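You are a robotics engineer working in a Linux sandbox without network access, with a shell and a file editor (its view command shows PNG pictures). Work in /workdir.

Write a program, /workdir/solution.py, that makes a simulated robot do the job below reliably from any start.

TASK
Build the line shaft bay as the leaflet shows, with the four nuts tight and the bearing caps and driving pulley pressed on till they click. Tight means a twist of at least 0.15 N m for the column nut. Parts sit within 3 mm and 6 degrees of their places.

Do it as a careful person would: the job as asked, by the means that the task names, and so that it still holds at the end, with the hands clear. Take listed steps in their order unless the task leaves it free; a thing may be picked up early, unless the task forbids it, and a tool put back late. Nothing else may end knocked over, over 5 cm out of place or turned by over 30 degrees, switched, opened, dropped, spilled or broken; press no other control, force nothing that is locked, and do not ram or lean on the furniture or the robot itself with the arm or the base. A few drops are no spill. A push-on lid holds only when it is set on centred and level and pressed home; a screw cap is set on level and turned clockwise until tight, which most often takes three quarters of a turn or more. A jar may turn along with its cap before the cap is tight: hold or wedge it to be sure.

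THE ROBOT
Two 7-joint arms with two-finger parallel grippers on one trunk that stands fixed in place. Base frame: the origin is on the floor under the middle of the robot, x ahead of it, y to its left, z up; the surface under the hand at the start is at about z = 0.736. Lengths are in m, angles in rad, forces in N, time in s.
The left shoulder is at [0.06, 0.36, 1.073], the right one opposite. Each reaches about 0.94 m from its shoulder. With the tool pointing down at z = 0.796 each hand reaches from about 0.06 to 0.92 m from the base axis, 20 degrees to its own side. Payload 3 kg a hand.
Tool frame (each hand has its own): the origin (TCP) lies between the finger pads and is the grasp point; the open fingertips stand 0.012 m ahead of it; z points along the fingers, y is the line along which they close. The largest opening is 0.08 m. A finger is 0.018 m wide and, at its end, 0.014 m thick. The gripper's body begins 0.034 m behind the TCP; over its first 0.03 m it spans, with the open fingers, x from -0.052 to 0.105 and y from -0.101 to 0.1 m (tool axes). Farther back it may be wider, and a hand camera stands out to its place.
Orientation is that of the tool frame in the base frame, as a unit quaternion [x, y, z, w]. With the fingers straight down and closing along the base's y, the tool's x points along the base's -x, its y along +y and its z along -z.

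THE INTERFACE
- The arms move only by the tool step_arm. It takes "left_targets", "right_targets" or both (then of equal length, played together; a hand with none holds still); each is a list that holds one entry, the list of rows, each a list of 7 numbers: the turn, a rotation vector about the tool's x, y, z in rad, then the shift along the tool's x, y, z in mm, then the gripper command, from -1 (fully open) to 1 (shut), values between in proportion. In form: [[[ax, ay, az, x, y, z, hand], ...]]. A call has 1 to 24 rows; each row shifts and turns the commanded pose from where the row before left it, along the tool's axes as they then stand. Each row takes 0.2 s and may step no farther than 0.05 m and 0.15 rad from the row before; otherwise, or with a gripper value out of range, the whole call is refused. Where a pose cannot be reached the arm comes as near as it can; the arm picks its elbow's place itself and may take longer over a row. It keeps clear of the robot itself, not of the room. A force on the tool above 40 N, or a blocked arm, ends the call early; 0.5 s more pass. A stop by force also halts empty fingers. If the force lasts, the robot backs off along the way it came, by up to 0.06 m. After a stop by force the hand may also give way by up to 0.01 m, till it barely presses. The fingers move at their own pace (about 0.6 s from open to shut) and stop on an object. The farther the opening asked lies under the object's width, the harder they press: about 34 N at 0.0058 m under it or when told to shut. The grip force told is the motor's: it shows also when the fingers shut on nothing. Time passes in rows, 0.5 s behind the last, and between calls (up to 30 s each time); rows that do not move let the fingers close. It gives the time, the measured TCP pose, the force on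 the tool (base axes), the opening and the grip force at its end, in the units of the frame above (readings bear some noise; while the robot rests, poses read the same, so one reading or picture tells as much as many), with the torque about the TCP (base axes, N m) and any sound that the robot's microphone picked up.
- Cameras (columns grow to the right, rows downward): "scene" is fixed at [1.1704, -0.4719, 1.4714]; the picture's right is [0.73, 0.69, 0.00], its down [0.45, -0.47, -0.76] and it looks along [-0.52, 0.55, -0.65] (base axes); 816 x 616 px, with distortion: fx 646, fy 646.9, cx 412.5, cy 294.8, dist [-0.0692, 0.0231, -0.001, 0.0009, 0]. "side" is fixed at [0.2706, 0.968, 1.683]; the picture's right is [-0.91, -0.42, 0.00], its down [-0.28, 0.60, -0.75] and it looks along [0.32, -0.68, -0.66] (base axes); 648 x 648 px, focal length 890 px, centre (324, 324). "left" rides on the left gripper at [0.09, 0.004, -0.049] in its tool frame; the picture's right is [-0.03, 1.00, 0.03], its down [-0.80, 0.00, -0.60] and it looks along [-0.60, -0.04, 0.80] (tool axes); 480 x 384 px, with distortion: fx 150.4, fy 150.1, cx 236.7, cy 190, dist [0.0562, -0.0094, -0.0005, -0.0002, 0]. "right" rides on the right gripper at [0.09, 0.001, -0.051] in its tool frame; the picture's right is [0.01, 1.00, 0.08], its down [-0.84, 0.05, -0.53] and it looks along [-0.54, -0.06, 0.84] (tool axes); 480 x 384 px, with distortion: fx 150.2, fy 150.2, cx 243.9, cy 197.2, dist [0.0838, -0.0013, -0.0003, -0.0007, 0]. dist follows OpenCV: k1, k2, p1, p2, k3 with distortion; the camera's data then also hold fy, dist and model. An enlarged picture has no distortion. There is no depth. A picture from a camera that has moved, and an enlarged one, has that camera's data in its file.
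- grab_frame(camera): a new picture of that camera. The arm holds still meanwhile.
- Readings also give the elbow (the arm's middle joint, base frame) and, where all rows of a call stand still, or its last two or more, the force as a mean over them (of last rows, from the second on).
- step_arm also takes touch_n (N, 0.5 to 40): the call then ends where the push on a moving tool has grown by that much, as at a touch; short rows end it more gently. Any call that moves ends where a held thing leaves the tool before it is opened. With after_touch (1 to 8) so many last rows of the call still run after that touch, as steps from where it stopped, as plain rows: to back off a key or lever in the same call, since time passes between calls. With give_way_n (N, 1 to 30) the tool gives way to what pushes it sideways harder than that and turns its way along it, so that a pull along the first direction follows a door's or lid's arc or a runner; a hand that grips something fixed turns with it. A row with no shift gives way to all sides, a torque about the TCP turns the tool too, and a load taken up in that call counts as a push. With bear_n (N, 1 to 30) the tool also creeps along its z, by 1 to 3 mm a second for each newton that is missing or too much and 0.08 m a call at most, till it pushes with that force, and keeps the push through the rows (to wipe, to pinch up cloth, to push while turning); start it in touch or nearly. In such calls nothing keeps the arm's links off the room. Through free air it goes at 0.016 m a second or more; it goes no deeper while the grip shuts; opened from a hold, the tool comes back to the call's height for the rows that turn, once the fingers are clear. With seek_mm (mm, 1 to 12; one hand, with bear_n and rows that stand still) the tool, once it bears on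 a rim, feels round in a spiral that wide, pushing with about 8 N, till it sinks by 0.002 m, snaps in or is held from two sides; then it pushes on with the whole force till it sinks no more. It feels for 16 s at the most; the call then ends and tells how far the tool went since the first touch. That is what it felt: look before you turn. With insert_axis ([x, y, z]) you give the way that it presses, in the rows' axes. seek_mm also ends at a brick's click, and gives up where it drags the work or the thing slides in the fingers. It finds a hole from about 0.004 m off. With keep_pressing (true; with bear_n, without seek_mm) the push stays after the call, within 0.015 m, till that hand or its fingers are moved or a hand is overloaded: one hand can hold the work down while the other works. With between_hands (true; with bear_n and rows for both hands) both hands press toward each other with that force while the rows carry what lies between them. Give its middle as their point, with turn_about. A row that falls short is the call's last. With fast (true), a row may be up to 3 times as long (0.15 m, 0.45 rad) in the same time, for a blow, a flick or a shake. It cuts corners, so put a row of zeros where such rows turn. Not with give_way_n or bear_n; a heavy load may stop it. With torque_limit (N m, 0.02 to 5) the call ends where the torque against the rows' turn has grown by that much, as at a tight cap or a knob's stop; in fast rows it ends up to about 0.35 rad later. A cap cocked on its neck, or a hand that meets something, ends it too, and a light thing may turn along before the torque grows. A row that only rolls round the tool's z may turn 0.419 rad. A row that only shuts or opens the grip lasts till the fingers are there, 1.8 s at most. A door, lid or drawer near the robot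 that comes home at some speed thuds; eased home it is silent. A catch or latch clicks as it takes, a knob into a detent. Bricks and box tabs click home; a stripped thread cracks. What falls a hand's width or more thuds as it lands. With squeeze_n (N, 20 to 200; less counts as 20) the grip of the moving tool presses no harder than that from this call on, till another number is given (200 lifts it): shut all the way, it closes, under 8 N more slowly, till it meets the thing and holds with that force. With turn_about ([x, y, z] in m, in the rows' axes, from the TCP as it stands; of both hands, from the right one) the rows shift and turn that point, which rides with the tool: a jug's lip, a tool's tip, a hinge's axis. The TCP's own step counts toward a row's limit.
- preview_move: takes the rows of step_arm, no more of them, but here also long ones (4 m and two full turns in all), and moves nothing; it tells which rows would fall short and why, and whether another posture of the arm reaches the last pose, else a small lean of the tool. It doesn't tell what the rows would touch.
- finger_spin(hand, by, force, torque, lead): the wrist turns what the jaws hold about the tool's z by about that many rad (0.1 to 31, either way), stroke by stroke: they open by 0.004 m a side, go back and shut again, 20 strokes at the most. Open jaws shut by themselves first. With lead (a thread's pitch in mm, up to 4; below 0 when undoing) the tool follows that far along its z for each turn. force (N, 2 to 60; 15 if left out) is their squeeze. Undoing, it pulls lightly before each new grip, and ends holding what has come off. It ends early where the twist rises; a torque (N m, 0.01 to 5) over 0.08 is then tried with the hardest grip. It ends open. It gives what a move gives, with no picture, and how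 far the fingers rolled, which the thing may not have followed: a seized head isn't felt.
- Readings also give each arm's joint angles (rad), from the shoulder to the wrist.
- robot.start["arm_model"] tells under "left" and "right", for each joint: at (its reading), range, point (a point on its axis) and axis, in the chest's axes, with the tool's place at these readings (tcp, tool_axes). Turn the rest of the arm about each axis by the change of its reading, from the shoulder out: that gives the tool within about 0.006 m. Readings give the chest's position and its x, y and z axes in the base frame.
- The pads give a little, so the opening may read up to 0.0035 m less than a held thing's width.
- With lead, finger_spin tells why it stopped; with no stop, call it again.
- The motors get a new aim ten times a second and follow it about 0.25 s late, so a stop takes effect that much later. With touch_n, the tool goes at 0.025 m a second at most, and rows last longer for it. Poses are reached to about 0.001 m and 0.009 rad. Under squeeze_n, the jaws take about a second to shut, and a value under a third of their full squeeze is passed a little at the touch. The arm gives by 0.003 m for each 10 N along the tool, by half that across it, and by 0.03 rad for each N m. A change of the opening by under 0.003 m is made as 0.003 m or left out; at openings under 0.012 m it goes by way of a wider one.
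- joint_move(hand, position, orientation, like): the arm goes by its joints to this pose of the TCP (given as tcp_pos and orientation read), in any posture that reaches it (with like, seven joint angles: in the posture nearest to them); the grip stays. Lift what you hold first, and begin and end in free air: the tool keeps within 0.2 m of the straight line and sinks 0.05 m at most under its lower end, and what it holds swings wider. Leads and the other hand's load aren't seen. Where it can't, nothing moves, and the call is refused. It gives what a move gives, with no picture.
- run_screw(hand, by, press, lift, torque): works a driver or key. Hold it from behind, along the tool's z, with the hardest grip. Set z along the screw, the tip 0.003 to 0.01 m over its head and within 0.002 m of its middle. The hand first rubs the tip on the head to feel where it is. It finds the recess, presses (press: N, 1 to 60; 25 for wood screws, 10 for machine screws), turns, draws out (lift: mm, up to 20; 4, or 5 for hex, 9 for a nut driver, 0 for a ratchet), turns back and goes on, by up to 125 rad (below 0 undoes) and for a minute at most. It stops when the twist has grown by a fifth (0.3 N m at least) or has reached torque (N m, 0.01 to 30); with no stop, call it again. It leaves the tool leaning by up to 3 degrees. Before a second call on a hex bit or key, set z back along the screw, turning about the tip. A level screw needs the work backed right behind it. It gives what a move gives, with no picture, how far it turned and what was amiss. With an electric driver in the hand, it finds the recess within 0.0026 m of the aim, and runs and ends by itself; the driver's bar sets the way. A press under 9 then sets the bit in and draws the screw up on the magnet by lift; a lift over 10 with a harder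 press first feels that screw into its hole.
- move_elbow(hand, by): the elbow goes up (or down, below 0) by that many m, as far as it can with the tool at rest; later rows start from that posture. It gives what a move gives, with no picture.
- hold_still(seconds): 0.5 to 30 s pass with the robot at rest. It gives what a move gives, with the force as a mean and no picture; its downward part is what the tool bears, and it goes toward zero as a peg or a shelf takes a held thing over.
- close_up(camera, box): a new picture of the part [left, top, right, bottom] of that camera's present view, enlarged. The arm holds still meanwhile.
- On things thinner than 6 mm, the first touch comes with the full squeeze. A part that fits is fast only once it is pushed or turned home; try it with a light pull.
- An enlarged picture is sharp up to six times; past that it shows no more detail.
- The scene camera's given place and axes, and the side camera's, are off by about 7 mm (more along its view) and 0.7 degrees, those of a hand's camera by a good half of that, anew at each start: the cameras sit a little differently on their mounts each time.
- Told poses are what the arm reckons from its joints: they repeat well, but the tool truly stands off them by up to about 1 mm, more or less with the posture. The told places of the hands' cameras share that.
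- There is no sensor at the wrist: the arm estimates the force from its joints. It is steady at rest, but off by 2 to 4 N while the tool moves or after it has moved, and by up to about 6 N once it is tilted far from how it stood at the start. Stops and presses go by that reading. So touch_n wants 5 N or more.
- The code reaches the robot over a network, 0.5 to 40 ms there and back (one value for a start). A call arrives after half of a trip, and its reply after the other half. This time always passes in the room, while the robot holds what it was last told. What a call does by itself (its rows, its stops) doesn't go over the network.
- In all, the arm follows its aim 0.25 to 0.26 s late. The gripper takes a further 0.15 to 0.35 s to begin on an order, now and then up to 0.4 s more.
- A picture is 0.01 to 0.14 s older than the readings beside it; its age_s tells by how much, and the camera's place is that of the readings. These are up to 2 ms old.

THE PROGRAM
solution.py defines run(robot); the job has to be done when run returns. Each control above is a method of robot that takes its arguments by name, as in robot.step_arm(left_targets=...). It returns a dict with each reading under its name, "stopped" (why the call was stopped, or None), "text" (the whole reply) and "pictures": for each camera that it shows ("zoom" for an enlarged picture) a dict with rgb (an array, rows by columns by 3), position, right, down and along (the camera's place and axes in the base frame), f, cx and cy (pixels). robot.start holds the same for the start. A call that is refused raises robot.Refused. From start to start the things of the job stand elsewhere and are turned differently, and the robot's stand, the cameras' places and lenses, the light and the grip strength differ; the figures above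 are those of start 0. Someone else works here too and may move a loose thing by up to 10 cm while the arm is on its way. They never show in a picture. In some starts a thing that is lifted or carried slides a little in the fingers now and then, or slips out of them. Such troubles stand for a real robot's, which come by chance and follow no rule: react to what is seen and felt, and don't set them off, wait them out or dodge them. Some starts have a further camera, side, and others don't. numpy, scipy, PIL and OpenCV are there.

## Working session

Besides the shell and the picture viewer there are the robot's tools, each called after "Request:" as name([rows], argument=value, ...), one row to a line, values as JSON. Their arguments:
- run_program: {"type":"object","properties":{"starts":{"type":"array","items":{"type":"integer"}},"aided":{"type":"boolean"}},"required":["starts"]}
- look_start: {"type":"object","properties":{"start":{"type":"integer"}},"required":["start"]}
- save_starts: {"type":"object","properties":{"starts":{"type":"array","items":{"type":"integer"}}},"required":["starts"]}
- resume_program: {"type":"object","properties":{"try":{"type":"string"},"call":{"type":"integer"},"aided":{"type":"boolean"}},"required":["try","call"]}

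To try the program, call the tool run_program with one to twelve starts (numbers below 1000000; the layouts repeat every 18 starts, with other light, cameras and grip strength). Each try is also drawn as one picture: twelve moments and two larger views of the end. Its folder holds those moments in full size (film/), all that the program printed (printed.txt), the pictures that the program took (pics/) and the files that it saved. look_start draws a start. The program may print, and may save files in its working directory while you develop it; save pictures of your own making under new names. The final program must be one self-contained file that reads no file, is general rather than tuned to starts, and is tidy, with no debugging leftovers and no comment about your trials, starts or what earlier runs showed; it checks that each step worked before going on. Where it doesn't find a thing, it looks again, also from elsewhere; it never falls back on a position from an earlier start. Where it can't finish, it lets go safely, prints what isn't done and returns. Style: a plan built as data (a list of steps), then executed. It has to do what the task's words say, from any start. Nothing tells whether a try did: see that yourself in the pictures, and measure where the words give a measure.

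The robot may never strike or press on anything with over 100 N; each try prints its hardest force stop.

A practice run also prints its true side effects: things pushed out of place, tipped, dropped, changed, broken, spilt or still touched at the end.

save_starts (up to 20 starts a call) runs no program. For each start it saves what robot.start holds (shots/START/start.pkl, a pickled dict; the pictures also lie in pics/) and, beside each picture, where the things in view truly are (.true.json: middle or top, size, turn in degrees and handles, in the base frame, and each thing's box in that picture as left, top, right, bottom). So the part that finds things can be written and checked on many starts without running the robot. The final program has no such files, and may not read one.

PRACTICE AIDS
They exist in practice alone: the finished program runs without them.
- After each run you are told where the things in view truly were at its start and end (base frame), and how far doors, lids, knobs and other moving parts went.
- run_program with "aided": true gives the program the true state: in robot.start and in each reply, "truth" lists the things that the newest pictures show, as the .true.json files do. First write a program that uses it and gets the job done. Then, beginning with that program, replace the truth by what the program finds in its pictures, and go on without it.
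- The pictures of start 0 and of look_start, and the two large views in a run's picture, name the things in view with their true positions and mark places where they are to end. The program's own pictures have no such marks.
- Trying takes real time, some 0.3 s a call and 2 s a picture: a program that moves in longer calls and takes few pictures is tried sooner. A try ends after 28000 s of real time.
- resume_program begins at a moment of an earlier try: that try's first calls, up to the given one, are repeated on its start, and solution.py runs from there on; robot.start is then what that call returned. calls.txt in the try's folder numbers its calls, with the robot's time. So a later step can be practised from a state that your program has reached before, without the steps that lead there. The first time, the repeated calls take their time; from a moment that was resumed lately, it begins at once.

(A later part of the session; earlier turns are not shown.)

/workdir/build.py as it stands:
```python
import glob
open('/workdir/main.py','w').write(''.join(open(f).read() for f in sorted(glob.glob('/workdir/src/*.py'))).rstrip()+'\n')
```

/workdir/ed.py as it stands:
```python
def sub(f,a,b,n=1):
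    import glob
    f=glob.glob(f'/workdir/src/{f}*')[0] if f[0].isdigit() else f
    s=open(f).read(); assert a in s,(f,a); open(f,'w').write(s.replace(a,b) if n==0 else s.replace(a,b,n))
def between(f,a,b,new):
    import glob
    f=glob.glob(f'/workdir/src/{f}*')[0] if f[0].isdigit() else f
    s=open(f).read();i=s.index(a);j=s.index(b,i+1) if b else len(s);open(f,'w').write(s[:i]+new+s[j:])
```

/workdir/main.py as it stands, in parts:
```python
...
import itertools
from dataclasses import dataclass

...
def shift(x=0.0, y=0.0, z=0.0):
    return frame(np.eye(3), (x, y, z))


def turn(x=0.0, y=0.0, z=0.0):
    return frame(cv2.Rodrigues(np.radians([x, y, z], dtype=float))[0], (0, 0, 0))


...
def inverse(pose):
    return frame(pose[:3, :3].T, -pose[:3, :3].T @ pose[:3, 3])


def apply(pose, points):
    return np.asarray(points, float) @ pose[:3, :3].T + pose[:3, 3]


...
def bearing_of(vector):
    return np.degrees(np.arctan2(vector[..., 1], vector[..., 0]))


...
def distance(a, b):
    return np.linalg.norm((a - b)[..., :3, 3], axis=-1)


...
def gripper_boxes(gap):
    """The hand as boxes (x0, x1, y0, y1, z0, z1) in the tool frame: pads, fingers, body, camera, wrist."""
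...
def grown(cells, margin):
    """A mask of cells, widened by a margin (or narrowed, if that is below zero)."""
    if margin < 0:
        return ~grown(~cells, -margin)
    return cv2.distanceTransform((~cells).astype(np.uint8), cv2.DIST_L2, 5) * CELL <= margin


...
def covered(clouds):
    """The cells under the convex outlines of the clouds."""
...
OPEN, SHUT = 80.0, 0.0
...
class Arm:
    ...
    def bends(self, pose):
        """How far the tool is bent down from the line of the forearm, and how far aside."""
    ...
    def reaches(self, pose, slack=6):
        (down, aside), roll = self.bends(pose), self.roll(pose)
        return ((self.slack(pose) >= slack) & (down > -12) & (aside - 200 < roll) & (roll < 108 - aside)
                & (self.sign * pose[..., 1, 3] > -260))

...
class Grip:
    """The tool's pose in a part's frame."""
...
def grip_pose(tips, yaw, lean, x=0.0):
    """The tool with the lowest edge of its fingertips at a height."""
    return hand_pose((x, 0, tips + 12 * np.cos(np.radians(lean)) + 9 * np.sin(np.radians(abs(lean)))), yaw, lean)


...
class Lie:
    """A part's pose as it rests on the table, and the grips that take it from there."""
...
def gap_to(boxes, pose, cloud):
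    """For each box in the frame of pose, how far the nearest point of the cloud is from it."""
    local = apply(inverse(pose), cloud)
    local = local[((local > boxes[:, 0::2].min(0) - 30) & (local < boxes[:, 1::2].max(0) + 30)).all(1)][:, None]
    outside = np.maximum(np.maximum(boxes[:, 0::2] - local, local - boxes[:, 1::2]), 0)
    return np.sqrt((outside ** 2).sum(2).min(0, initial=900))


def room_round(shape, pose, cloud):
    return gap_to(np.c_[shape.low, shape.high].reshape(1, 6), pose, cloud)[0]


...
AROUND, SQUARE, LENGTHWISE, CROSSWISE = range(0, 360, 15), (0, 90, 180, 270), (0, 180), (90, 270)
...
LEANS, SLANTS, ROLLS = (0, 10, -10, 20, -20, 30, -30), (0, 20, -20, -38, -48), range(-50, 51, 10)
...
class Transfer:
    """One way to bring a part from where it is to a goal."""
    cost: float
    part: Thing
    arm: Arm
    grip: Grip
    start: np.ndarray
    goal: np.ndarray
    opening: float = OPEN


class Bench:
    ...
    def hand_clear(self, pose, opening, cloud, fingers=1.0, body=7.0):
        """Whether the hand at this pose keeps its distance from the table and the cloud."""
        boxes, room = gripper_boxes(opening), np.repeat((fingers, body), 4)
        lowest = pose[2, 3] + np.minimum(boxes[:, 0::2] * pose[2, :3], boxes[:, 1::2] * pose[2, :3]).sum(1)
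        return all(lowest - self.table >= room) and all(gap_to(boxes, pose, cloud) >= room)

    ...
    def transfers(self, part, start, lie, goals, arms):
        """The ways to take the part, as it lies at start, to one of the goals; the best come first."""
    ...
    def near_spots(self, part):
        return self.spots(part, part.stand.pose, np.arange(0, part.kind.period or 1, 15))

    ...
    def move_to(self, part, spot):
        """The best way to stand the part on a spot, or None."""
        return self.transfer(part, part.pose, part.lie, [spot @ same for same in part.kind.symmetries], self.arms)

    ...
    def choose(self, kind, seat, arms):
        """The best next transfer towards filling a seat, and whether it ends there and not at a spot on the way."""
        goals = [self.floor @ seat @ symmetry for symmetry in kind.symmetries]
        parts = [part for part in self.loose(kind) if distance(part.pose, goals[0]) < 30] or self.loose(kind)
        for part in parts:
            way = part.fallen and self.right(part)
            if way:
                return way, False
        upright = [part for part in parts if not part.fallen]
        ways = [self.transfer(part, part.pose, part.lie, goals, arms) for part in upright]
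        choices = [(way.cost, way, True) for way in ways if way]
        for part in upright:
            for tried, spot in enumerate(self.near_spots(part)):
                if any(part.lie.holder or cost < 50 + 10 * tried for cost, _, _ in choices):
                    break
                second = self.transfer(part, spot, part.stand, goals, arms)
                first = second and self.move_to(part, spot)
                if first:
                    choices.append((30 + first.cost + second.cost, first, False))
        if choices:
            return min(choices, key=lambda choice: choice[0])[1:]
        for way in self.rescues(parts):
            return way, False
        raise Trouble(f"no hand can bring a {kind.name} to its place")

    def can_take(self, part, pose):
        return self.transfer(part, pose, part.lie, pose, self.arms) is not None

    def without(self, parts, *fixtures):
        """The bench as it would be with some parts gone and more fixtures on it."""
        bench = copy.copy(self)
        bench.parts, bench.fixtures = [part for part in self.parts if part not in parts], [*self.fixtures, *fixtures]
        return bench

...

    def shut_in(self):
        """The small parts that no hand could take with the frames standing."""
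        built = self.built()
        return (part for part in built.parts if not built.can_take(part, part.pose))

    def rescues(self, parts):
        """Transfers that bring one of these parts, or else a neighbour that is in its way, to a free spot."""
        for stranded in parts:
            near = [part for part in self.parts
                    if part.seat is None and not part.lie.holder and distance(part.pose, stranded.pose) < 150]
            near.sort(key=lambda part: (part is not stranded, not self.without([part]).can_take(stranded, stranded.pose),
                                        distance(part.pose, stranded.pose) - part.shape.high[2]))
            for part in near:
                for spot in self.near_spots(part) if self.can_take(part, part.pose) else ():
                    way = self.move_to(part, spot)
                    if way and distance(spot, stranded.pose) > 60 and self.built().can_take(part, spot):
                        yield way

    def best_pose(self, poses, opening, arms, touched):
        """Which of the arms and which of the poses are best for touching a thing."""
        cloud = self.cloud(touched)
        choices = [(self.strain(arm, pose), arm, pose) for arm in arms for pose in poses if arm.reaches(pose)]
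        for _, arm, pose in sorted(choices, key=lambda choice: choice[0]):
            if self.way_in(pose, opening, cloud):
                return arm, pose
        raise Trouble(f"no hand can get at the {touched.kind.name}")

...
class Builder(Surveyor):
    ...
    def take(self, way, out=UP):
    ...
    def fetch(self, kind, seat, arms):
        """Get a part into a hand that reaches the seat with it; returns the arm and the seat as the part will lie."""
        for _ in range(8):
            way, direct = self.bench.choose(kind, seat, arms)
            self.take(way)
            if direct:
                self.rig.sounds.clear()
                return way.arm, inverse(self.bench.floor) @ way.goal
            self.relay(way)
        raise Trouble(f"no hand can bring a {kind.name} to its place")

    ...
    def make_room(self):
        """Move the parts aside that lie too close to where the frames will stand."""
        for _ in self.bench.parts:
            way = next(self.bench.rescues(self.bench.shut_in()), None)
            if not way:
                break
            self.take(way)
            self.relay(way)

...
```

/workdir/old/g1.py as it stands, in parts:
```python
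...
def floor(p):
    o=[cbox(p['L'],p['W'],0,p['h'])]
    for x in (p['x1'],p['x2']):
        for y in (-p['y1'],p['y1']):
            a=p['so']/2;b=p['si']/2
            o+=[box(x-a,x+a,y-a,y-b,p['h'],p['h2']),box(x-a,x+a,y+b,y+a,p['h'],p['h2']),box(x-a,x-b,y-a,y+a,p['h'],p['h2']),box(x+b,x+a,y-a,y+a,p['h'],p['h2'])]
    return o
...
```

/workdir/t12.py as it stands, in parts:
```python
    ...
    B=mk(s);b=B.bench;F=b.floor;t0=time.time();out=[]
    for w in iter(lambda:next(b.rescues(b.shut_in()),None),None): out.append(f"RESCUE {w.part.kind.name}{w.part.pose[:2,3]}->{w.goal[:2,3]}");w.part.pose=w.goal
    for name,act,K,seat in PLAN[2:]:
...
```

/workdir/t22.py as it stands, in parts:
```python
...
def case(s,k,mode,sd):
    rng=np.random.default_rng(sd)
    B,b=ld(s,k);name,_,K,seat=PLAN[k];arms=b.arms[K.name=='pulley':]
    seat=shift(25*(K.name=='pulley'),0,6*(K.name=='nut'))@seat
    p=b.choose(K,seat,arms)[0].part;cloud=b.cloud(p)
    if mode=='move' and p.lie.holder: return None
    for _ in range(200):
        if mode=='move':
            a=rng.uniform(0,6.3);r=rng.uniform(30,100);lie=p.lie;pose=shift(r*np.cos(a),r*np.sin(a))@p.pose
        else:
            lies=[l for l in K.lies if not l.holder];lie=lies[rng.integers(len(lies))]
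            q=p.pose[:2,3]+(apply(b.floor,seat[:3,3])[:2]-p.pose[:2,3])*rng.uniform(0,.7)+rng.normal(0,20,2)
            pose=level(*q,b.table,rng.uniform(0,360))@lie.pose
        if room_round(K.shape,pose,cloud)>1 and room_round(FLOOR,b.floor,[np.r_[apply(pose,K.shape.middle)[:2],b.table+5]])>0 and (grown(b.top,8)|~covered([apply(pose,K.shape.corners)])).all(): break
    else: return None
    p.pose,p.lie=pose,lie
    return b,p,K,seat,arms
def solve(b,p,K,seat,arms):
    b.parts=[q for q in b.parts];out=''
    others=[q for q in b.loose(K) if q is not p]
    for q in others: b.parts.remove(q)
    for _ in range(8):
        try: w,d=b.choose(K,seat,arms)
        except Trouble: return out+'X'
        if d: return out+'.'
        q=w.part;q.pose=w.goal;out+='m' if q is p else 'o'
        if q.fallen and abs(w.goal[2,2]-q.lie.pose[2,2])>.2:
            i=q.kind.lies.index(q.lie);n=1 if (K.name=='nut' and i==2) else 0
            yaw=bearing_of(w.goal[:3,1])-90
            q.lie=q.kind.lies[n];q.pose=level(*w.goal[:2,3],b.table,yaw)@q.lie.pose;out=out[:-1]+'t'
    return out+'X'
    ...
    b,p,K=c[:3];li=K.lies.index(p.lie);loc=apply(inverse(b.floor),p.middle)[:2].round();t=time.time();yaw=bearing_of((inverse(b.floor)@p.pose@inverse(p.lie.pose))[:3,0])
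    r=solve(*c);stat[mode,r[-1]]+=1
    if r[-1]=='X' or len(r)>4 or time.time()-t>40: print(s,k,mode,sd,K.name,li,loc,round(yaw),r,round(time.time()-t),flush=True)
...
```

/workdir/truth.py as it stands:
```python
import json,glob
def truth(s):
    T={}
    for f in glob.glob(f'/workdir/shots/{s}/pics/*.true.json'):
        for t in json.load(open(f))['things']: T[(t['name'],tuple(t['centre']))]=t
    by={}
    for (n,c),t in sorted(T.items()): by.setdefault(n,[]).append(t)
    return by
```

```bash
cd /workdir && pkill -f t22.py; python3 - <<'E'
from ed import *
between('50','''    def rescues(self, parts):''','''    def best_pose(''','''    def rescues(self, stranded):
        """Transfers that bring a part, or else a neighbour that is in the hand's way, to a free spot."""
        def frees(parts):
            return self.without(parts).can_take(stranded, stranded.pose)

        near = [part for part in self.parts
                if part.seat is None and not part.lie.holder and distance(part.pose, stranded.pose) < 150]
        near.sort(key=lambda part: -distance(part.pose, stranded.pose))
        for part in list(near):
            others = [other for other in near if other is not part]
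            near = others if frees(others) else near
        for part in (near or [stranded]) if frees(near) else ():
            for spot in self.near_spots(part) if self.can_take(part, part.pose) else ():
                way = self.move_to(part, spot)
                if way and distance(spot, stranded.pose) > 80 and self.built().can_take(part, spot):
                    yield way

    def pinches(self, part):
        """Makeshift grips, from any side and anywhere along a part, that are good enough for dragging it."""
        own, size = part.cloud, part.shape.high - part.shape.low
        length, along = max(0, size.max() / 2 - 12) * (size.max() > 60), part.pose[:3, size.argmax()]
        for offset, yaw, lean, aside in itertools.product(np.linspace(-length, length, 1 + int(length / 10)), AROUND,
                                                          LEANS + (-40, -50), (0, 6, -6)):
            x, y, z = part.middle + offset * along
            pose = shift(x, y) @ grip_pose(max(z - 7, self.table + 2), yaw, lean) @ shift(aside)
            local = apply(inverse(pose), own)
            between = local[(abs(local[:, 0]) < 12) & (local[:, 2] < 14), 1]
            pose, width = pose @ shift(y=(between.min() + between.max()) / 2), np.ptp(between)
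            if width < OPEN - 22 and gap_to(gripper_boxes(0)[4:], pose, own).min() > 5:
                yield Grip(inverse(part.pose) @ pose, width, width, 2 * width + abs(offset) / 5 + 3 * abs(aside))

    def drags(self, part):
        """Transfers that slide a part which cannot be gripped properly over the table, to where it can."""
        cloud, off_table = self.cloud(part), ~grown(self.top, 8)

        def stages(step, pose):
            return [shift(*share * step) @ pose for share in np.linspace(0.15, 1, 8)]

        steps = [turn(z=yaw)[:3, 0] * length for length in (40, 70, 100, 140) for yaw in AROUND]
        steps = [step for step in steps
                 if not (off_table & covered([part.cloud + step])).any()
                 and all(room_round(part.shape, pose, cloud) > 0 for pose in stages(step, part.pose))
                 and all(self.can_take(part, pose) for pose in stages(step, part.pose)[-2:])]
        for way in self.transfers(part, part.pose, Lie(part.pose, list(self.pinches(part))), part.pose, self.arms):
            for step in steps:
                if all(way.arm.reaches(pose) and self.hand_clear(pose, way.opening, cloud)
                       for pose in stages(step, part.pose @ way.grip.pose)):
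                    yield replace(way, goal=shift(*step) @ part.pose, dragged=True)

''')
sub('50','''        for way in self.rescues(parts):
            return way, False''','''        for way in itertools.chain(*map(self.rescues, parts), *map(self.drags, parts)):
            return way, False''')
sub('50','''    opening: float = OPEN
''','''    opening: float = OPEN
    dragged: bool = False
''')
sub('50','''    def shut_in(self):
        """The small parts that no hand could take with the frames standing."""
        built = self.built()
        return (part for part in built.parts if not built.can_take(part, part.pose))
''','''    def precaution(self):
        """A transfer that helps a small part which the frames would shut in, or None."""
        built = self.built()
        return next((way for part in built.parts if not built.can_take(part, part.pose) for way in self.rescues(part)), None)
''')
sub('70','next(self.bench.rescues(self.bench.shut_in()), None)','self.bench.precaution()')
between('70','''        for _ in self.bench.parts:
            way = self.bench.precaution()''','''            self.take(way)''','''        for way in itertools.islice(iter(self.bench.precaution, None), len(self.bench.parts)):
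''')
sub('10','import dataclass','import dataclass, replace')
sub('t12.py','iter(lambda:next(b.rescues(b.shut_in()),None),None)','iter(b.precaution,None)')
sub('t22.py',"out+='m' if q is p else 'o'","out+='d' if w.dragged else 'm' if q is p else 'o'")
sub('t22.py',"rng.uniform(0,.7)+rng.normal(0,20,2)","rng.uniform(0,.7)**2+rng.normal(0,35,2)")
sub('t22.py',"stat[mode,r[-1]]+=1","stat[str(mode),'d'*('d' in r)+r[-1]]+=1")
E
python3 build.py; cat v/m1.txt v/m2.txt | grep X | grep -v Counter > v/hard.txt; cat > t23.py <<'E'
from t22 import *
L=open('v/hard.txt').read().splitlines()[seed::2]
for l in L:
    s,k,mode,sd=l.split()[:4];c=case(int(s),int(k),mode,int(sd))
    if not c: continue
    t=time.time();r=solve(*c);print(l if r[-1]=='X' else '',r,round(time.time()-t),end='\n' if r[-1]=='X' else ';',flush=True)
E
sed -i 's/rng.uniform(0,.7)\*\*2+rng.normal(0,35,2)/rng.uniform(0,.7)**POW+rng.normal(0,SIG,2)/; s/^STARTS=/POW,SIG=(1,20) if "t23" in sys.argv[0] else (2,35)\nSTARTS=/' t22.py; (timeout 560 python3 t23.py 0 > v/m1.txt 2>&1 &) ; timeout 560 python3 t23.py 1 > v/m2.txt 2>&1; sleep 10; cat v/m1.txt v/m2.txt
```

```text
 d. 10; odt. 7; d. 15; dmtm. 7; d. 12; dmt. 9; dmt. 5;4 14 drop 605 shaft 1 [156. -64.] -95 X 10 X 21
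 dmt. 5; dmt. 10; dm. 6; dt. 10; dt. 5; d. 14;34 6 drop 391 girder 0 [-150.   36.] 5 ooX 12 X 12
32 10 move 925 nut 0 [ -65. -105.] 94 ooooooooX 75 X 29
9 17 drop 683 pulley 2 [168. -54.] -45 X 9 X 13
 dmtm. 6;17 9 drop 620 nut 2 [ 102. -109.] -28 X 4 X 30
 d. 16;32 5 move 65 column 0 [-317.  213.] 128 X 4 X 9
 dtm. 4; dmt. 6;39 11 drop 257 nut 2 [  53. -103.] 85 X 7 X 30
 d. 3; dt. 4;7 4 drop 943 column 1 [-206.   -1.] 39 oX 2 X 5
 dmt. 5; d. 23;32 4 drop 204 column 1 [-152.   61.] 98 ooX 4 X 6
6 11 drop 979 nut 2 [ 112. -118.] -86 X 6 X 46
32 11 move 776 nut 0 [ 107. -107.] 94 X 6 X 30
10 11 drop 260 nut 2 [  62. -105.] -79 X 6 X 36
8 5 drop 802 column 1 [161.  54.] -105 X 1 X 4
34 5 drop 639 column 1 [-155.   82.] -87 oooX 6 X 8
4 14 drop 211 shaft 1 [152. -51.] -97 X 9 X 21
17 5 move 132 column 0 [-212.  236.] 98 X 4 X 9
6 5 move 905 column 0 [186. 225.] 109 X 4 X 10
 d. 9;6 5 drop 536 column 1 [190. 131.] 166 X 1 X 3
18 9 drop 884 nut 0 [  90. -111.] 0 X 7 X 24
 d. 18; dmt. 6;32 5 drop 477 column 1 [-228.  146.] -168 ooX 3 X 3
 d. 20; dmt. 10; d. 6; dt. 7; dm. 8; dmtm. 7; d. 14;23 5 move 939 column 0 [-238.  124.] 72 X 4 X 12
 d. 18;7 5 move 221 column 0 [-343.  113.] 129 X 4 X 8
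 dt. 5;30 14 drop 371 shaft 1 [178.  51.] -101 X 5 X 14
 dt. 7;8 4 move 456 column 0 [220. 136.] 62 X 4 X 10
11 10 drop 57 nut 0 [ -83. -106.] -145 ooooooooX 82 X 29
4 10 move 66 nut 0 [  42. -103.] 76 X 9 X 35
 d. 17; dmt. 8;
```

```bash
cd /workdir && cat > t23b.py <<'E'
import sys;sys.argv[1:]=['0']
from t22 import *
for l in ('4 10 move 66','18 9 drop 884','32 11 move 776','11 10 drop 57'):
    s,k,mode,sd=l.split();b,p,K,seat,arms=case(int(s),int(k),mode,int(sd));cloud=b.cloud(p)
    print(l,p.pose[:3,3],b.can_take(p,p.pose),len(b.near_spots(p)))
    for lean in (10,15,20,25,30):
        pose=shift(*p.pose[:3,3])@grip_pose(2.5,bearing_of(b.floor[:3,1]),lean);bx=gripper_boxes(31)
        low=pose[2,3]+np.minimum(bx[:,0::2]*pose[2,:3],bx[:,1::2]*pose[2,:3]).sum(1)-b.table
        print(' ',lean,[(bool(a.reaches(pose)),a.bends(pose).round().tolist()) for a in b.arms],low[6].round(),np.min([gap_to(bx,shift(z=u)@pose,cloud) for u in(0,15,35)],0).round(),np.min([gap_to(bx,shift(z=u)@pose,cloud) for u in(60,100,150)],0).round())
E
python3 t23b.py
```

```text
4 10 move 66 [694.5 -54.4 746.6] False 4
  10 [(True, [39.0, 8.0]), (True, [26.0, 2.0])] 31.0 [ 5.  5. 11. 11. 10.  1. 30.  0.] [30. 22. 30. 21.  5.  1. 30. 30.]
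  15 [(True, [33.0, 11.0]), (True, [18.0, 3.0])] 22.0 [ 4.  4. 13. 13. 15.  1. 30.  0.] [30. 22. 30. 22.  9.  1. 30. 30.]
  20 [(True, [27.0, 15.0]), (True, [10.0, 4.0])] 12.0 [ 3.  3. 14. 14. 20.  2. 30. 10.] [30. 22. 30. 23. 12.  1. 30. 30.]
  25 [(True, [22.0, 19.0]), (True, [3.0, 5.0])] 2.0 [ 2.  3. 16. 16. 23.  6. 30. 20.] [30. 22. 30. 24. 15.  3. 30. 30.]
  30 [(True, [16.0, 23.0]), (True, [-5.0, 6.0])] -7.0 [ 2.  3. 17. 17. 21. 10. 30. 30.] [30. 21. 30. 25. 19.  8. 30. 30.]
18 9 drop 884 [637.5  -7.5 735.9] False 4
  10 [(True, [23.0, 4.0]), (True, [25.0, 7.0])] 31.0 [12. 12. 17. 15. 17.  0. 20.  0.] [30. 30. 28. 30. 13.  0. 30. 30.]
  15 [(True, [16.0, 6.0]), (True, [19.0, 10.0])] 22.0 [11. 11. 19. 16. 22.  3. 13.  7.] [30. 30. 29. 30. 16.  0. 30. 30.]
  20 [(True, [9.0, 8.0]), (True, [13.0, 14.0])] 12.0 [10. 10. 20. 18. 27.  8.  6. 17.] [29. 30. 30. 30. 19.  4. 30. 30.]
  25 [(True, [1.0, 10.0]), (True, [8.0, 18.0])] 2.0 [10. 10. 22. 19. 28. 13.  0. 28.] [28. 30. 30. 30. 22. 10. 30. 30.]
  30 [(True, [-5.0, 12.0]), (True, [2.0, 21.0])] -7.0 [10. 10. 23. 20. 25. 17.  0. 30.] [27. 30. 30. 30. 26. 15. 30. 30.]
32 11 move 776 [ 643.8 -230.5  740.7] False 4
  10 [(False, [60.0, 7.0]), (True, [12.0, 3.0])] 31.0 [ 9.  9. 14. 12.  0.  0. 30.  0.] [26. 30. 25. 30.  9.  0. 30. 30.]
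  15 [(False, [50.0, 10.0]), (True, [5.0, 5.0])] 22.0 [ 8.  8. 15. 14.  0.  2. 30.  4.] [26. 30. 26. 30. 13.  0. 30. 30.]
  20 [(True, [41.0, 14.0]), (True, [-3.0, 6.0])] 12.0 [ 7.  7. 17. 15.  0.  5. 30. 14.] [26. 30. 27. 30. 16.  1. 30. 30.]
  25 [(True, [33.0, 17.0]), (True, [-10.0, 8.0])] 2.0 [ 7.  7. 18. 17.  0. 10. 30. 24.] [25. 30. 28. 30. 19.  6. 30. 30.]
  30 [(True, [26.0, 21.0]), (False, [-17.0, 9.0])] -7.0 [ 6.  6. 20. 18.  0. 14. 30. 30.] [24. 30. 29. 30. 23. 12. 30. 30.]
11 10 drop 57 [620.8 -42.7 744.8] False 4
  10 [(True, [29.0, 8.0]), (True, [18.0, 2.0])] 31.0 [ 8.  8. 14. 14. 13.  0. 30.  0.] [28. 25. 29. 24.  8.  0. 30. 30.]
  15 [(True, [25.0, 12.0]), (True, [10.0, 3.0])] 22.0 [ 7.  7. 15. 15. 18.  0. 30.  3.] [28. 25. 30. 25. 12.  0. 30. 30.]
  20 [(True, [20.0, 17.0]), (True, [3.0, 5.0])] 12.0 [ 6.  6. 17. 17. 23.  4. 30. 13.] [27. 25. 30. 26. 15.  0. 30. 30.]
  25 [(True, [15.0, 21.0]), (True, [-5.0, 6.0])] 2.0 [ 5.  5. 18. 18. 28.  9. 30. 23.] [27. 24. 30. 27. 18.  5. 30. 30.]
  30 [(True, [11.0, 25.0]), (False, [-12.0, 7.0])] -7.0 [ 5.  5. 20. 20. 30. 13. 30. 30.] [26. 23. 30. 28. 22. 11. 30. 30.]
```

```bash
cd /workdir && wc -l src/* && cat src/70_skills.py
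```

```text
  195 src/10_geometry.py
   63 src/20_shapes.py
  225 src/30_vision.py
   79 src/35_chart.py
  237 src/40_arm.py
  477 src/50_bench.py
  167 src/60_survey.py
  384 src/70_skills.py
   46 src/80_plan.py
 1873 total
# ---------------------------------------------------------------- handling the parts

THREAD = 2250.0  # a little over the turn that takes a nut down its stud
TIGHT = 0.17     # a little over the twist, in N m, that it has to bear


class Builder(Surveyor):
    """Takes parts, puts them in their seats and makes them fast."""

    # seeing closely

    def sight(self, arm, part, views, span):
        """Add a picture of a loose part to the views and correct its pose; a part that has gone is forgotten."""
        views.append(arm.look(part.surround(span + 4)))
        pose, met = best_fit(part.shape, part.turnings(12 if len(views) == 1 else 0, 1.5), views, span,
                             part.doubt(2, 1, 3), self.hiders(part))
        if met < LIKELY:
            self.forget(part)
            raise Trouble(f"the {part.kind.name} is not where it was")
        part.pose, part.met = pose, 1.0

    def forget(self, part):
        self.bench.parts.remove(part)
        self.last_seen = part.pose

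    def sight_held(self, arm):
        """Measure how the held part sits in the fingers."""
        part = arm.held
        arm.settle()
        part.pose = arm.pose @ arm.grasp
        views = [arm.look(part.surround(8))]
        if np.ptp(part.shape.corners, axis=0).max() > 80:
            views += [arm.look(apply(part.pose @ shift(*joint), slab(50, 50, -22, 22))) for joint in part.kind.joints]
        pose, met = fit(part.shape, part.pose, views, (0.7, 0.3, 0.5, 0.3, 0.7, 0.4), reaches=(2,) + FINE, axes=arm.pose)
        if met < 0.65:
            pitches = [arm.pose @ turn(y=pitch) @ arm.grasp for pitch in np.arange(-30, 31, 1.5)]
            for find in search(part.shape, pitches, views, 12, plane=arm.pose[:3, [0, 2]].T):
                slid = fit(part.shape, find, views, (2, 0.3, 2, 0.5, 3, 0.8), reaches=(2,) + FINE, axes=arm.pose)
                if slid[1] > met + 0.08:
                    pose, met = slid
        if met > 0.25:
            arm.grasp = inverse(arm.pose) @ pose

    def sight_floor(self, arm):
        """Follow the floor if it has shifted a little."""
        bench = self.bench
        view, hiders = arm.look(apply(bench.floor, slab(270, 196, 10, 30))), self.hiders(Thing(DECK, bench.floor))
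        floor, met = fit(DECK, bench.floor, [view], (3, 3, 0, 0, 0, 1.5), hiders, WIDE)
        if met > SURE and np.abs(apply(floor, FLOOR.corners) - apply(bench.floor, FLOOR.corners)).max() > 2.5:
            bench.place_floor(floor)

    def sight_seat(self, arm, kind, seat, views):
        """Add pictures of the places where a part is to sit; returns the floor's pose as they tell it."""
        floor = self.bench.floor
        views += [arm.look(apply(floor @ seat @ shift(*joint), slab(52, 52, -18, 18))) for joint in kind.joints]
        supports = [thing for thing in self.bench.things() if thing.seat is not None and thing.shape in kind.on]

        def placer(camera, thing):
            return lambda x: (camera, floor @ nudge(x) @ thing.seat)

        sights = [Sight(view, thing.shape, placer(view.pose, thing), self.hiders(thing))
                  for view in views for thing in supports
                  if thing.shape is DECK or any(room_round(thing.shape, thing.seat, apply(seat, [joint])) < 25
                                                for joint in kind.joints)]
        x, met, _ = adjust(sights, (2, 2, 1, 0, 0, 0.5 if len(kind.joints) > 1 else 0), (3, 2) + FINE)
        if met < 0.3:
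            self.floor_moved = True
            raise Trouble(f"the seat of the {kind.name} is not to be seen")
        floor = floor @ nudge(x)
        if kind.shape is NUT:
            column = shift(*seat[:2, 3], DECK_Z)
            return fit(STUD, floor @ column, views, (1, 1, 0.5, 0, 0, 0))[0] @ inverse(column)
        return floor

    def inspect(self, arm, part, floor):
        """Check that a part which was let go sits in its seat; if not, it counts as loose again."""
        pose, stand, joints = floor @ part.seat, arm.pose, part.kind.joints
        for aside in (0, 30, -30):
            if aside:
                self.go(arm, shift(z=25) @ stand @ shift(y=aside))
            views = [arm.look(apply(pose @ shift(*joint), slab(52, 52, -10, 30))) for joint in joints]
            found, met = fit(part.shape, pose, views, (0.5, 0.5, 3, 1, 1, 1), self.hiders(part), (4, 3, 2) + FINE)
            proud = (apply(found, joints) - apply(pose, joints))[:, 2].max()
            if met > LIKELY and proud < 3:
                return
        if met < LIKELY:
            self.forget(part)
            raise Trouble(f"the {part.kind.name} is not in its seat")
        part.pose, part.seat = found, None
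        raise Trouble(f"the {part.kind.name} stands {proud:.1f} mm proud of its seat")

    def locate(self, part, views):
        """The pose of a seated part as the views show it."""
        poses = [part.pose @ shift(*out * part.kind.axis) for out in (0, -2, -4, -6, 2, 4)]
        pose, met = max((fit(part.shape, pose, views, (2, 2, 2, 0, 0, 0), self.hiders(part), (3, 2) + FINE) for pose in poses),
                        key=lambda found: found[1])
        if met < 0.3:
            self.floor_moved = True
            raise Trouble(f"the {part.kind.name} is not to be seen in its seat")
        return pose

    # taking and setting down

    def take(self, way, out=UP):
        arm, part, grip, views = way.arm, way.part, way.grip, []
        part.pose = way.start
        swing = self.bench.askance(arm, shift(z=45) @ lifted(part.pose @ grip.pose, 35), part.middle)
        self.travel(arm, swing[0])
        self.sight(arm, part, views, 9)
        arm.glide(*swing)
        arm.glide(arm.drawn_in(lifted(part.pose @ grip.pose, 35)), opening=way.opening)
        self.sight(arm, part, views, 3)
        arm.arrive(part.pose @ grip.pose)
        self.grasp(way, out)

    def grasp(self, way, out=UP):
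        """Shut the fingers on a part and draw it out of its place."""
        arm, part, grip = way.arm, way.part, way.grip
        arm.move(opening=SHUT)
        arm.width, arm.span = grip.width, grip.span
        if not arm.grips_part:
            self.forget(part)
            raise Trouble(f"the fingers missed the {part.kind.name}")
        arm.held, arm.grasp, arm.errand = part, inverse(arm.pose) @ part.pose, (part.pose, way.goal)
        arm.grasp[1, 3] = inverse(grip.pose)[1, 3]
        arm.glide(shift(*25 * out) @ arm.pose, step=10)
        self.sight_held(arm)

    def release(self, arm, pose, seat=None):
        part, arm.held = arm.held, None
        part.pose, part.seat = pose, seat
        arm.move(opening=arm.span + 7)
        arm.glide(arm.drawn_in(lifted(arm.pose, 45)), step=15)
        return part

    def lower(self, arm, spot):
        """Carry the held part to a spot, till it touches what is under it."""
        self.travel(arm, shift(z=25) @ spot @ inverse(arm.grasp))
        self.sight_held(arm)
        rest = spot @ inverse(arm.grasp)
        arm.glide(shift(z=15) @ rest, shift(z=5) @ rest, step=10)
        arm.expect(rest, 10)
        arm.move(shift(z=-2) @ rest, step=2, touch_n=6)

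    def set_down(self, arm, spot):
        self.lower(arm, spot)
        self.release(arm, spot)

    def relay(self, way):
        """Set a part down on the table; one that had fallen over is then looked for anew."""
        self.set_down(way.arm, way.goal)
        way.part.lie = way.part.stand
        if way.part.fallen:
            self.forget(way.part)
            self.find_parts()

    def fetch(self, kind, seat, arms):
        """Get a part into a hand that reaches the seat with it; returns the arm and the seat as the part will lie."""
        for _ in range(8):
            way, direct = self.bench.choose(kind, seat, arms)
            self.take(way)
            if direct:
                self.rig.sounds.clear()
                return way.arm, inverse(self.bench.floor) @ way.goal
            self.relay(way)
        raise Trouble(f"no hand can bring a {kind.name} to its place")

    # the steps of the plan

    def make_room(self):
        """Move the parts aside that lie too close to where the frames will stand."""
        for way in itertools.islice(iter(self.bench.precaution, None), len(self.bench.parts)):
            self.take(way)
            self.relay(way)

    def line_up(self, arm, kind, seat):
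        """Bring the held part just over its seat; returns the floor's pose as this hand sees it there."""
        views, goal = [], self.bench.floor @ seat
        swing = self.bench.askance(arm, shift(z=kind.depth + 50) @ goal @ inverse(arm.grasp) @ shift(y=20), goal[:3, 3])
        self.travel(arm, swing[0])
        self.sight_floor(arm)
        floor = self.sight_seat(arm, kind, seat, views)
        arm.glide(*swing, arm.drawn_in(shift(z=kind.depth + 10) @ floor @ seat @ inverse(arm.grasp)), step=20)
        self.sight_held(arm)
        floor = self.sight_seat(arm, kind, seat, views)
        arm.arrive(shift(z=kind.depth + 2) @ floor @ seat @ inverse(arm.grasp))
        return floor

    def place(self, kind, seat):
        """Lower a part into its seat and push it home; returns the part."""
        arm, seat = self.fetch(kind, seat, self.arms)
        for pushes in ([{}], [{}, {"seek_mm": 2}], [{}, {"seek_mm": 3}]):
            floor = self.line_up(arm, kind, seat)
            home = floor @ seat @ inverse(arm.grasp)
            arm.move(shift(z=-0.5) @ home, step=3, touch_n=7)
            for options in pushes:
                arm.bear_down(kind.push, **options)
                if arm.pose[2, 3] < home[2, 3] + 2:
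                    part = self.release(arm, self.bench.floor @ seat, seat)
                    if not self.rig.clicked:
                        self.inspect(arm, part, floor)
                    return part
            arm.glide(arm.drawn_in(shift(z=kind.depth + 5) @ home), step=5)
        raise Trouble(f"the {kind.name} does not go into its seat")

    def screw_on(self, kind, seat):
        """Set a nut on its stud and turn it, stroke by stroke, till it bears the twist that is asked for."""
        nut, opening = self.bench.seated(kind, seat) or self.place(kind, shift(z=6) @ seat), 33
        axis = shift(*(self.bench.floor @ seat)[:3, 3])
        arm, stroke = self.bench.stroke(nut, axis, opening)
        aside = stroke[:min(len(stroke) // 2, 12) + 1:3]
        self.travel(arm, shift(z=50) @ axis @ aside[-1])
        arm.move(opening=opening)
        view = arm.look(nut.surround(8))
        arm.glide(*(arm.drawn_in(shift(z=25) @ axis @ pose) for pose in aside[::-1]))
        axis[:2, 3] = self.locate(nut, [view, arm.look(nut.surround(8))])[:2, 3]
        arm.arrive(axis @ stroke[0])
        stroke, arm.width = [axis @ pose for pose in stroke], 24
        swing, poses = NOTCH * (len(stroke) - 1), stroke[:-1:3] + stroke[-1:]
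        for turned_by in np.arange(swing, THREAD + 900, swing):
            arm.glide(*(shift(z=-0.8) @ pose for pose in poses), opening=SHUT)
            if not arm.grips_part:
                self.forget(nut)
                raise Trouble("the nut is not on its stud")
            arm.glide(*poses[::-1], opening=opening)
            if turned_by > THREAD and self.try_twist(arm, stroke[:5], opening) > TIGHT:
                arm.glide(arm.drawn_in(shift(z=30) @ arm.pose), step=15)
                nut.pose, nut.seat = self.bench.floor @ seat, seat
                if self.locate(nut, [arm.look(nut.surround(8))])[2, 3] < nut.pose[2, 3] + 3:
                    return
                break
        raise Trouble("the nut is not tight on the girder")

    @staticmethod
    def try_twist(arm, poses, opening):
        """The twist that a nut bears without turning, from a short try at each of the poses."""
        twists = []
        for pose, onward in zip(poses, poses[1:]):
            arm.glide(pose)
            arm.glide(*(blend(pose, onward, share) for share in np.arange(0, 0.5, 0.07)), opening=SHUT)
            loaded = arm.twist
            arm.move(opening=opening)
            twists.append(loaded - arm.twist)
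        arm.glide(*poses[-2::-1])
        return np.mean(sorted(twists)[-2:])

    def snap_on(self, kind, seat):
        """Set a cap on its bearing and push it down with the shut fingertips till it clicks."""
        cap = self.bench.seated(kind, seat) or self.place(kind, shift(z=1) @ seat)
        top = shift(*apply(cap.pose, (0, 0, cap.shape.high[2])))
        poses = [top @ hand_pose((0, 0, 0), yaw, lean) @ shift(z=-12) for yaw in AROUND for lean in (0, 10, 20)]
        arm, pose = self.bench.best_pose(poses, SHUT, self.arms, cap)
        self.travel(arm, shift(z=30) @ pose)
        pose = self.locate(cap, [arm.look(cap.surround(8))]) @ inverse(cap.pose) @ pose
        arm.move(opening=SHUT)
        arm.arrive(shift(z=3) @ pose)
        for force in (20, 28, 36):
            arm.bear_down(force)
            if self.rig.clicked:
                break
        arm.glide(arm.drawn_in(shift(z=30) @ pose), step=15)
        if not self.rig.clicked:
            raise Trouble("the cap did not click")

    def sight_end(self, arm, part, end, pose):
        """Look at a part at an end of the shaft, from above and from beside a pose in the end's frame.

        The end's x points along the shaft. Returns its pose as this hand sees it.
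        """
        floor, region = self.bench.floor, apply(self.bench.floor @ end, slab(60, 60, -22, 22))
        self.travel(arm, floor @ shift(z=80) @ end @ shift(-25) @ pose)
        view = arm.look(region)
        arm.glide(arm.drawn_in(floor @ shift(0, -70, 35) @ end @ shift(-30) @ pose), step=20)
        return self.locate(part, [view, arm.look(region)]) @ inverse(part.pose) @ floor @ end

    def touch_end(self, arm, part, end, opening, leans):
        """Put the side of the fingertips against a part at an end of the shaft, and keep them there."""
        place = self.bench.floor @ end
        poses = [place @ turn(x=roll) @ hand_pose((0, 0, 0), 0, lean) @ shift(9, 0, -9) for roll in ROLLS for lean in leans]
        pose = inverse(place) @ self.bench.best_pose(poses, opening, [arm], part)[1]
        place = self.sight_end(arm, part, end, pose)
        arm.glide(place @ shift(-25, 0, 20) @ pose, place @ shift(-8) @ pose, step=15, opening=opening)
        arm.arrive(place @ shift(-0.5) @ pose)
        arm.busy = True

    def back_shaft(self):
        """Hold the left hand behind the shaft's left end, if it is not there yet."""
        if not self.arms[0].busy:
            self.touch_end(self.arms[0], self.bench.shaft, SHAFT_SEAT @ shift(SHAFT.low[0]), SHUT, (0, 15, 30))

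    def squeeze(self, force):
        """Press both hands towards each other along the shaft, up to a force or a click, and ease off again."""
        axis = self.bench.floor[:3, 0]
        for _ in range(30):
            if self.rig.clicked or self.rig.pinch(axis) > force:
                break
            self.rig.close_in(0.8 * axis)
        for _ in range(2):
            self.rig.close_in(-0.45 * max(0, self.rig.pinch(axis)) * axis)

    def slide_on(self, arm, seat):
        """Slide the held pulley onto the shaft's end; returns the pulley."""
        end, axis = level(*seat[:3, 3], 180), self.bench.floor[:3, 0]
        floor = self.sight_end(arm, self.bench.shaft, end, inverse(end) @ seat @ inverse(arm.grasp)) @ inverse(end)
        arm.busy = True
        self.back_shaft()
        self.sight_held(arm)
        home = floor @ seat @ inverse(arm.grasp)
        arm.glide(shift(*axis * 26) @ home, step=15)
        arm.arrive(shift(*axis * 21) @ home)
        arm.move(shift(*-axis) @ home, step=3, touch_n=7)
        self.squeeze(12)
        if (arm.pose - home)[:3, 3] @ axis > 8:
            arm.glide(shift(*axis * 26) @ home, step=5)
            raise Trouble("the pulley does not go onto the shaft")
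        return self.release(arm, self.bench.floor @ seat, seat)

    def push_home(self, arm, pulley):
        """Push the pulley's hub with the fingertips and draw both hands back; returns whether it has clicked."""
        if not self.rig.clicked:
            self.back_shaft()
            self.touch_end(arm, pulley, shift(11) @ level(*pulley.seat[:3, 3], 180), 12, (20, 30))
            self.squeeze(28)
        self.rig.close_in(-6 * self.bench.floor[:3, 0])
        for either in self.arms:
            either.busy = False
        return self.rig.clicked

    def turn_round(self, arm, pulley):
        """Draw the pulley off the shaft, stand it on the table and take it from the other side before it can roll."""
        way, poses = self.bench.half_turn(pulley, arm)
        self.take(way, self.bench.floor[:3, 0])
        pulley.seat, pulley.lie, arm.errand = None, PULLEY_LIES[1], (way.goal, way.goal)
        self.lower(arm, way.goal)
        pulley.pose, arm.held = way.goal @ turn(z=180), None
        arm.move(None, None, None, opening=arm.span + 3)
        arm.glide(*poses, opening=OPEN)
        self.grasp(way)

    def press_on(self, kind, seat):
        """Put the pulley on and press it till it clicks. Its faces look alike, but it clicks only one way round."""
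        arm, pulley = self.arms[1], self.bench.seated(kind, seat)
        if not pulley:
            pulley = self.slide_on(arm, shift(-25) @ self.fetch(kind, shift(25) @ seat, [arm])[1])
        if not self.push_home(arm, pulley):
            seat = pulley.seat
            self.turn_round(arm, pulley)
            if not self.push_home(arm, self.slide_on(arm, seat)):
                raise Trouble("the pulley did not click")

    # after a trouble

    def let_go(self):
        """Lift the hands off the work and put back what they hold."""
        for arm in self.arms:
            if arm.held and not arm.grips_part:
                part, arm.held = arm.held, None
                part.pose = arm.pose @ arm.grasp
                if distance(part.pose, arm.errand[1]) < part.kind.depth + 3:
                    part.pose = arm.errand[1]
                else:
                    self.forget(part)
            if arm.pose[2, 3] < self.bench.table + 220:
                above = shift(z=40) @ arm.pose if arm.held else lifted(arm.pose, 40)
                arm.move(arm.drawn_in(above), step=10, opening=None if arm.held else arm.gap + 8)
            arm.busy = False
        for arm in self.arms:
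            if arm.held:
                self.set_down(arm, arm.errand[0])

    def recover(self):
        """Get ready for another attempt: empty the hands and look for what is missing."""
        self.let_go()
        if self.floor_moved:
            self.find_floor(0)
        if self.bench.parts:
            self.find_parts()

    def withdraw(self):
        self.let_go()
        for arm in sorted(self.arms, key=lambda arm: -arm.pose[2, 3]):
            self.rest(arm)
```

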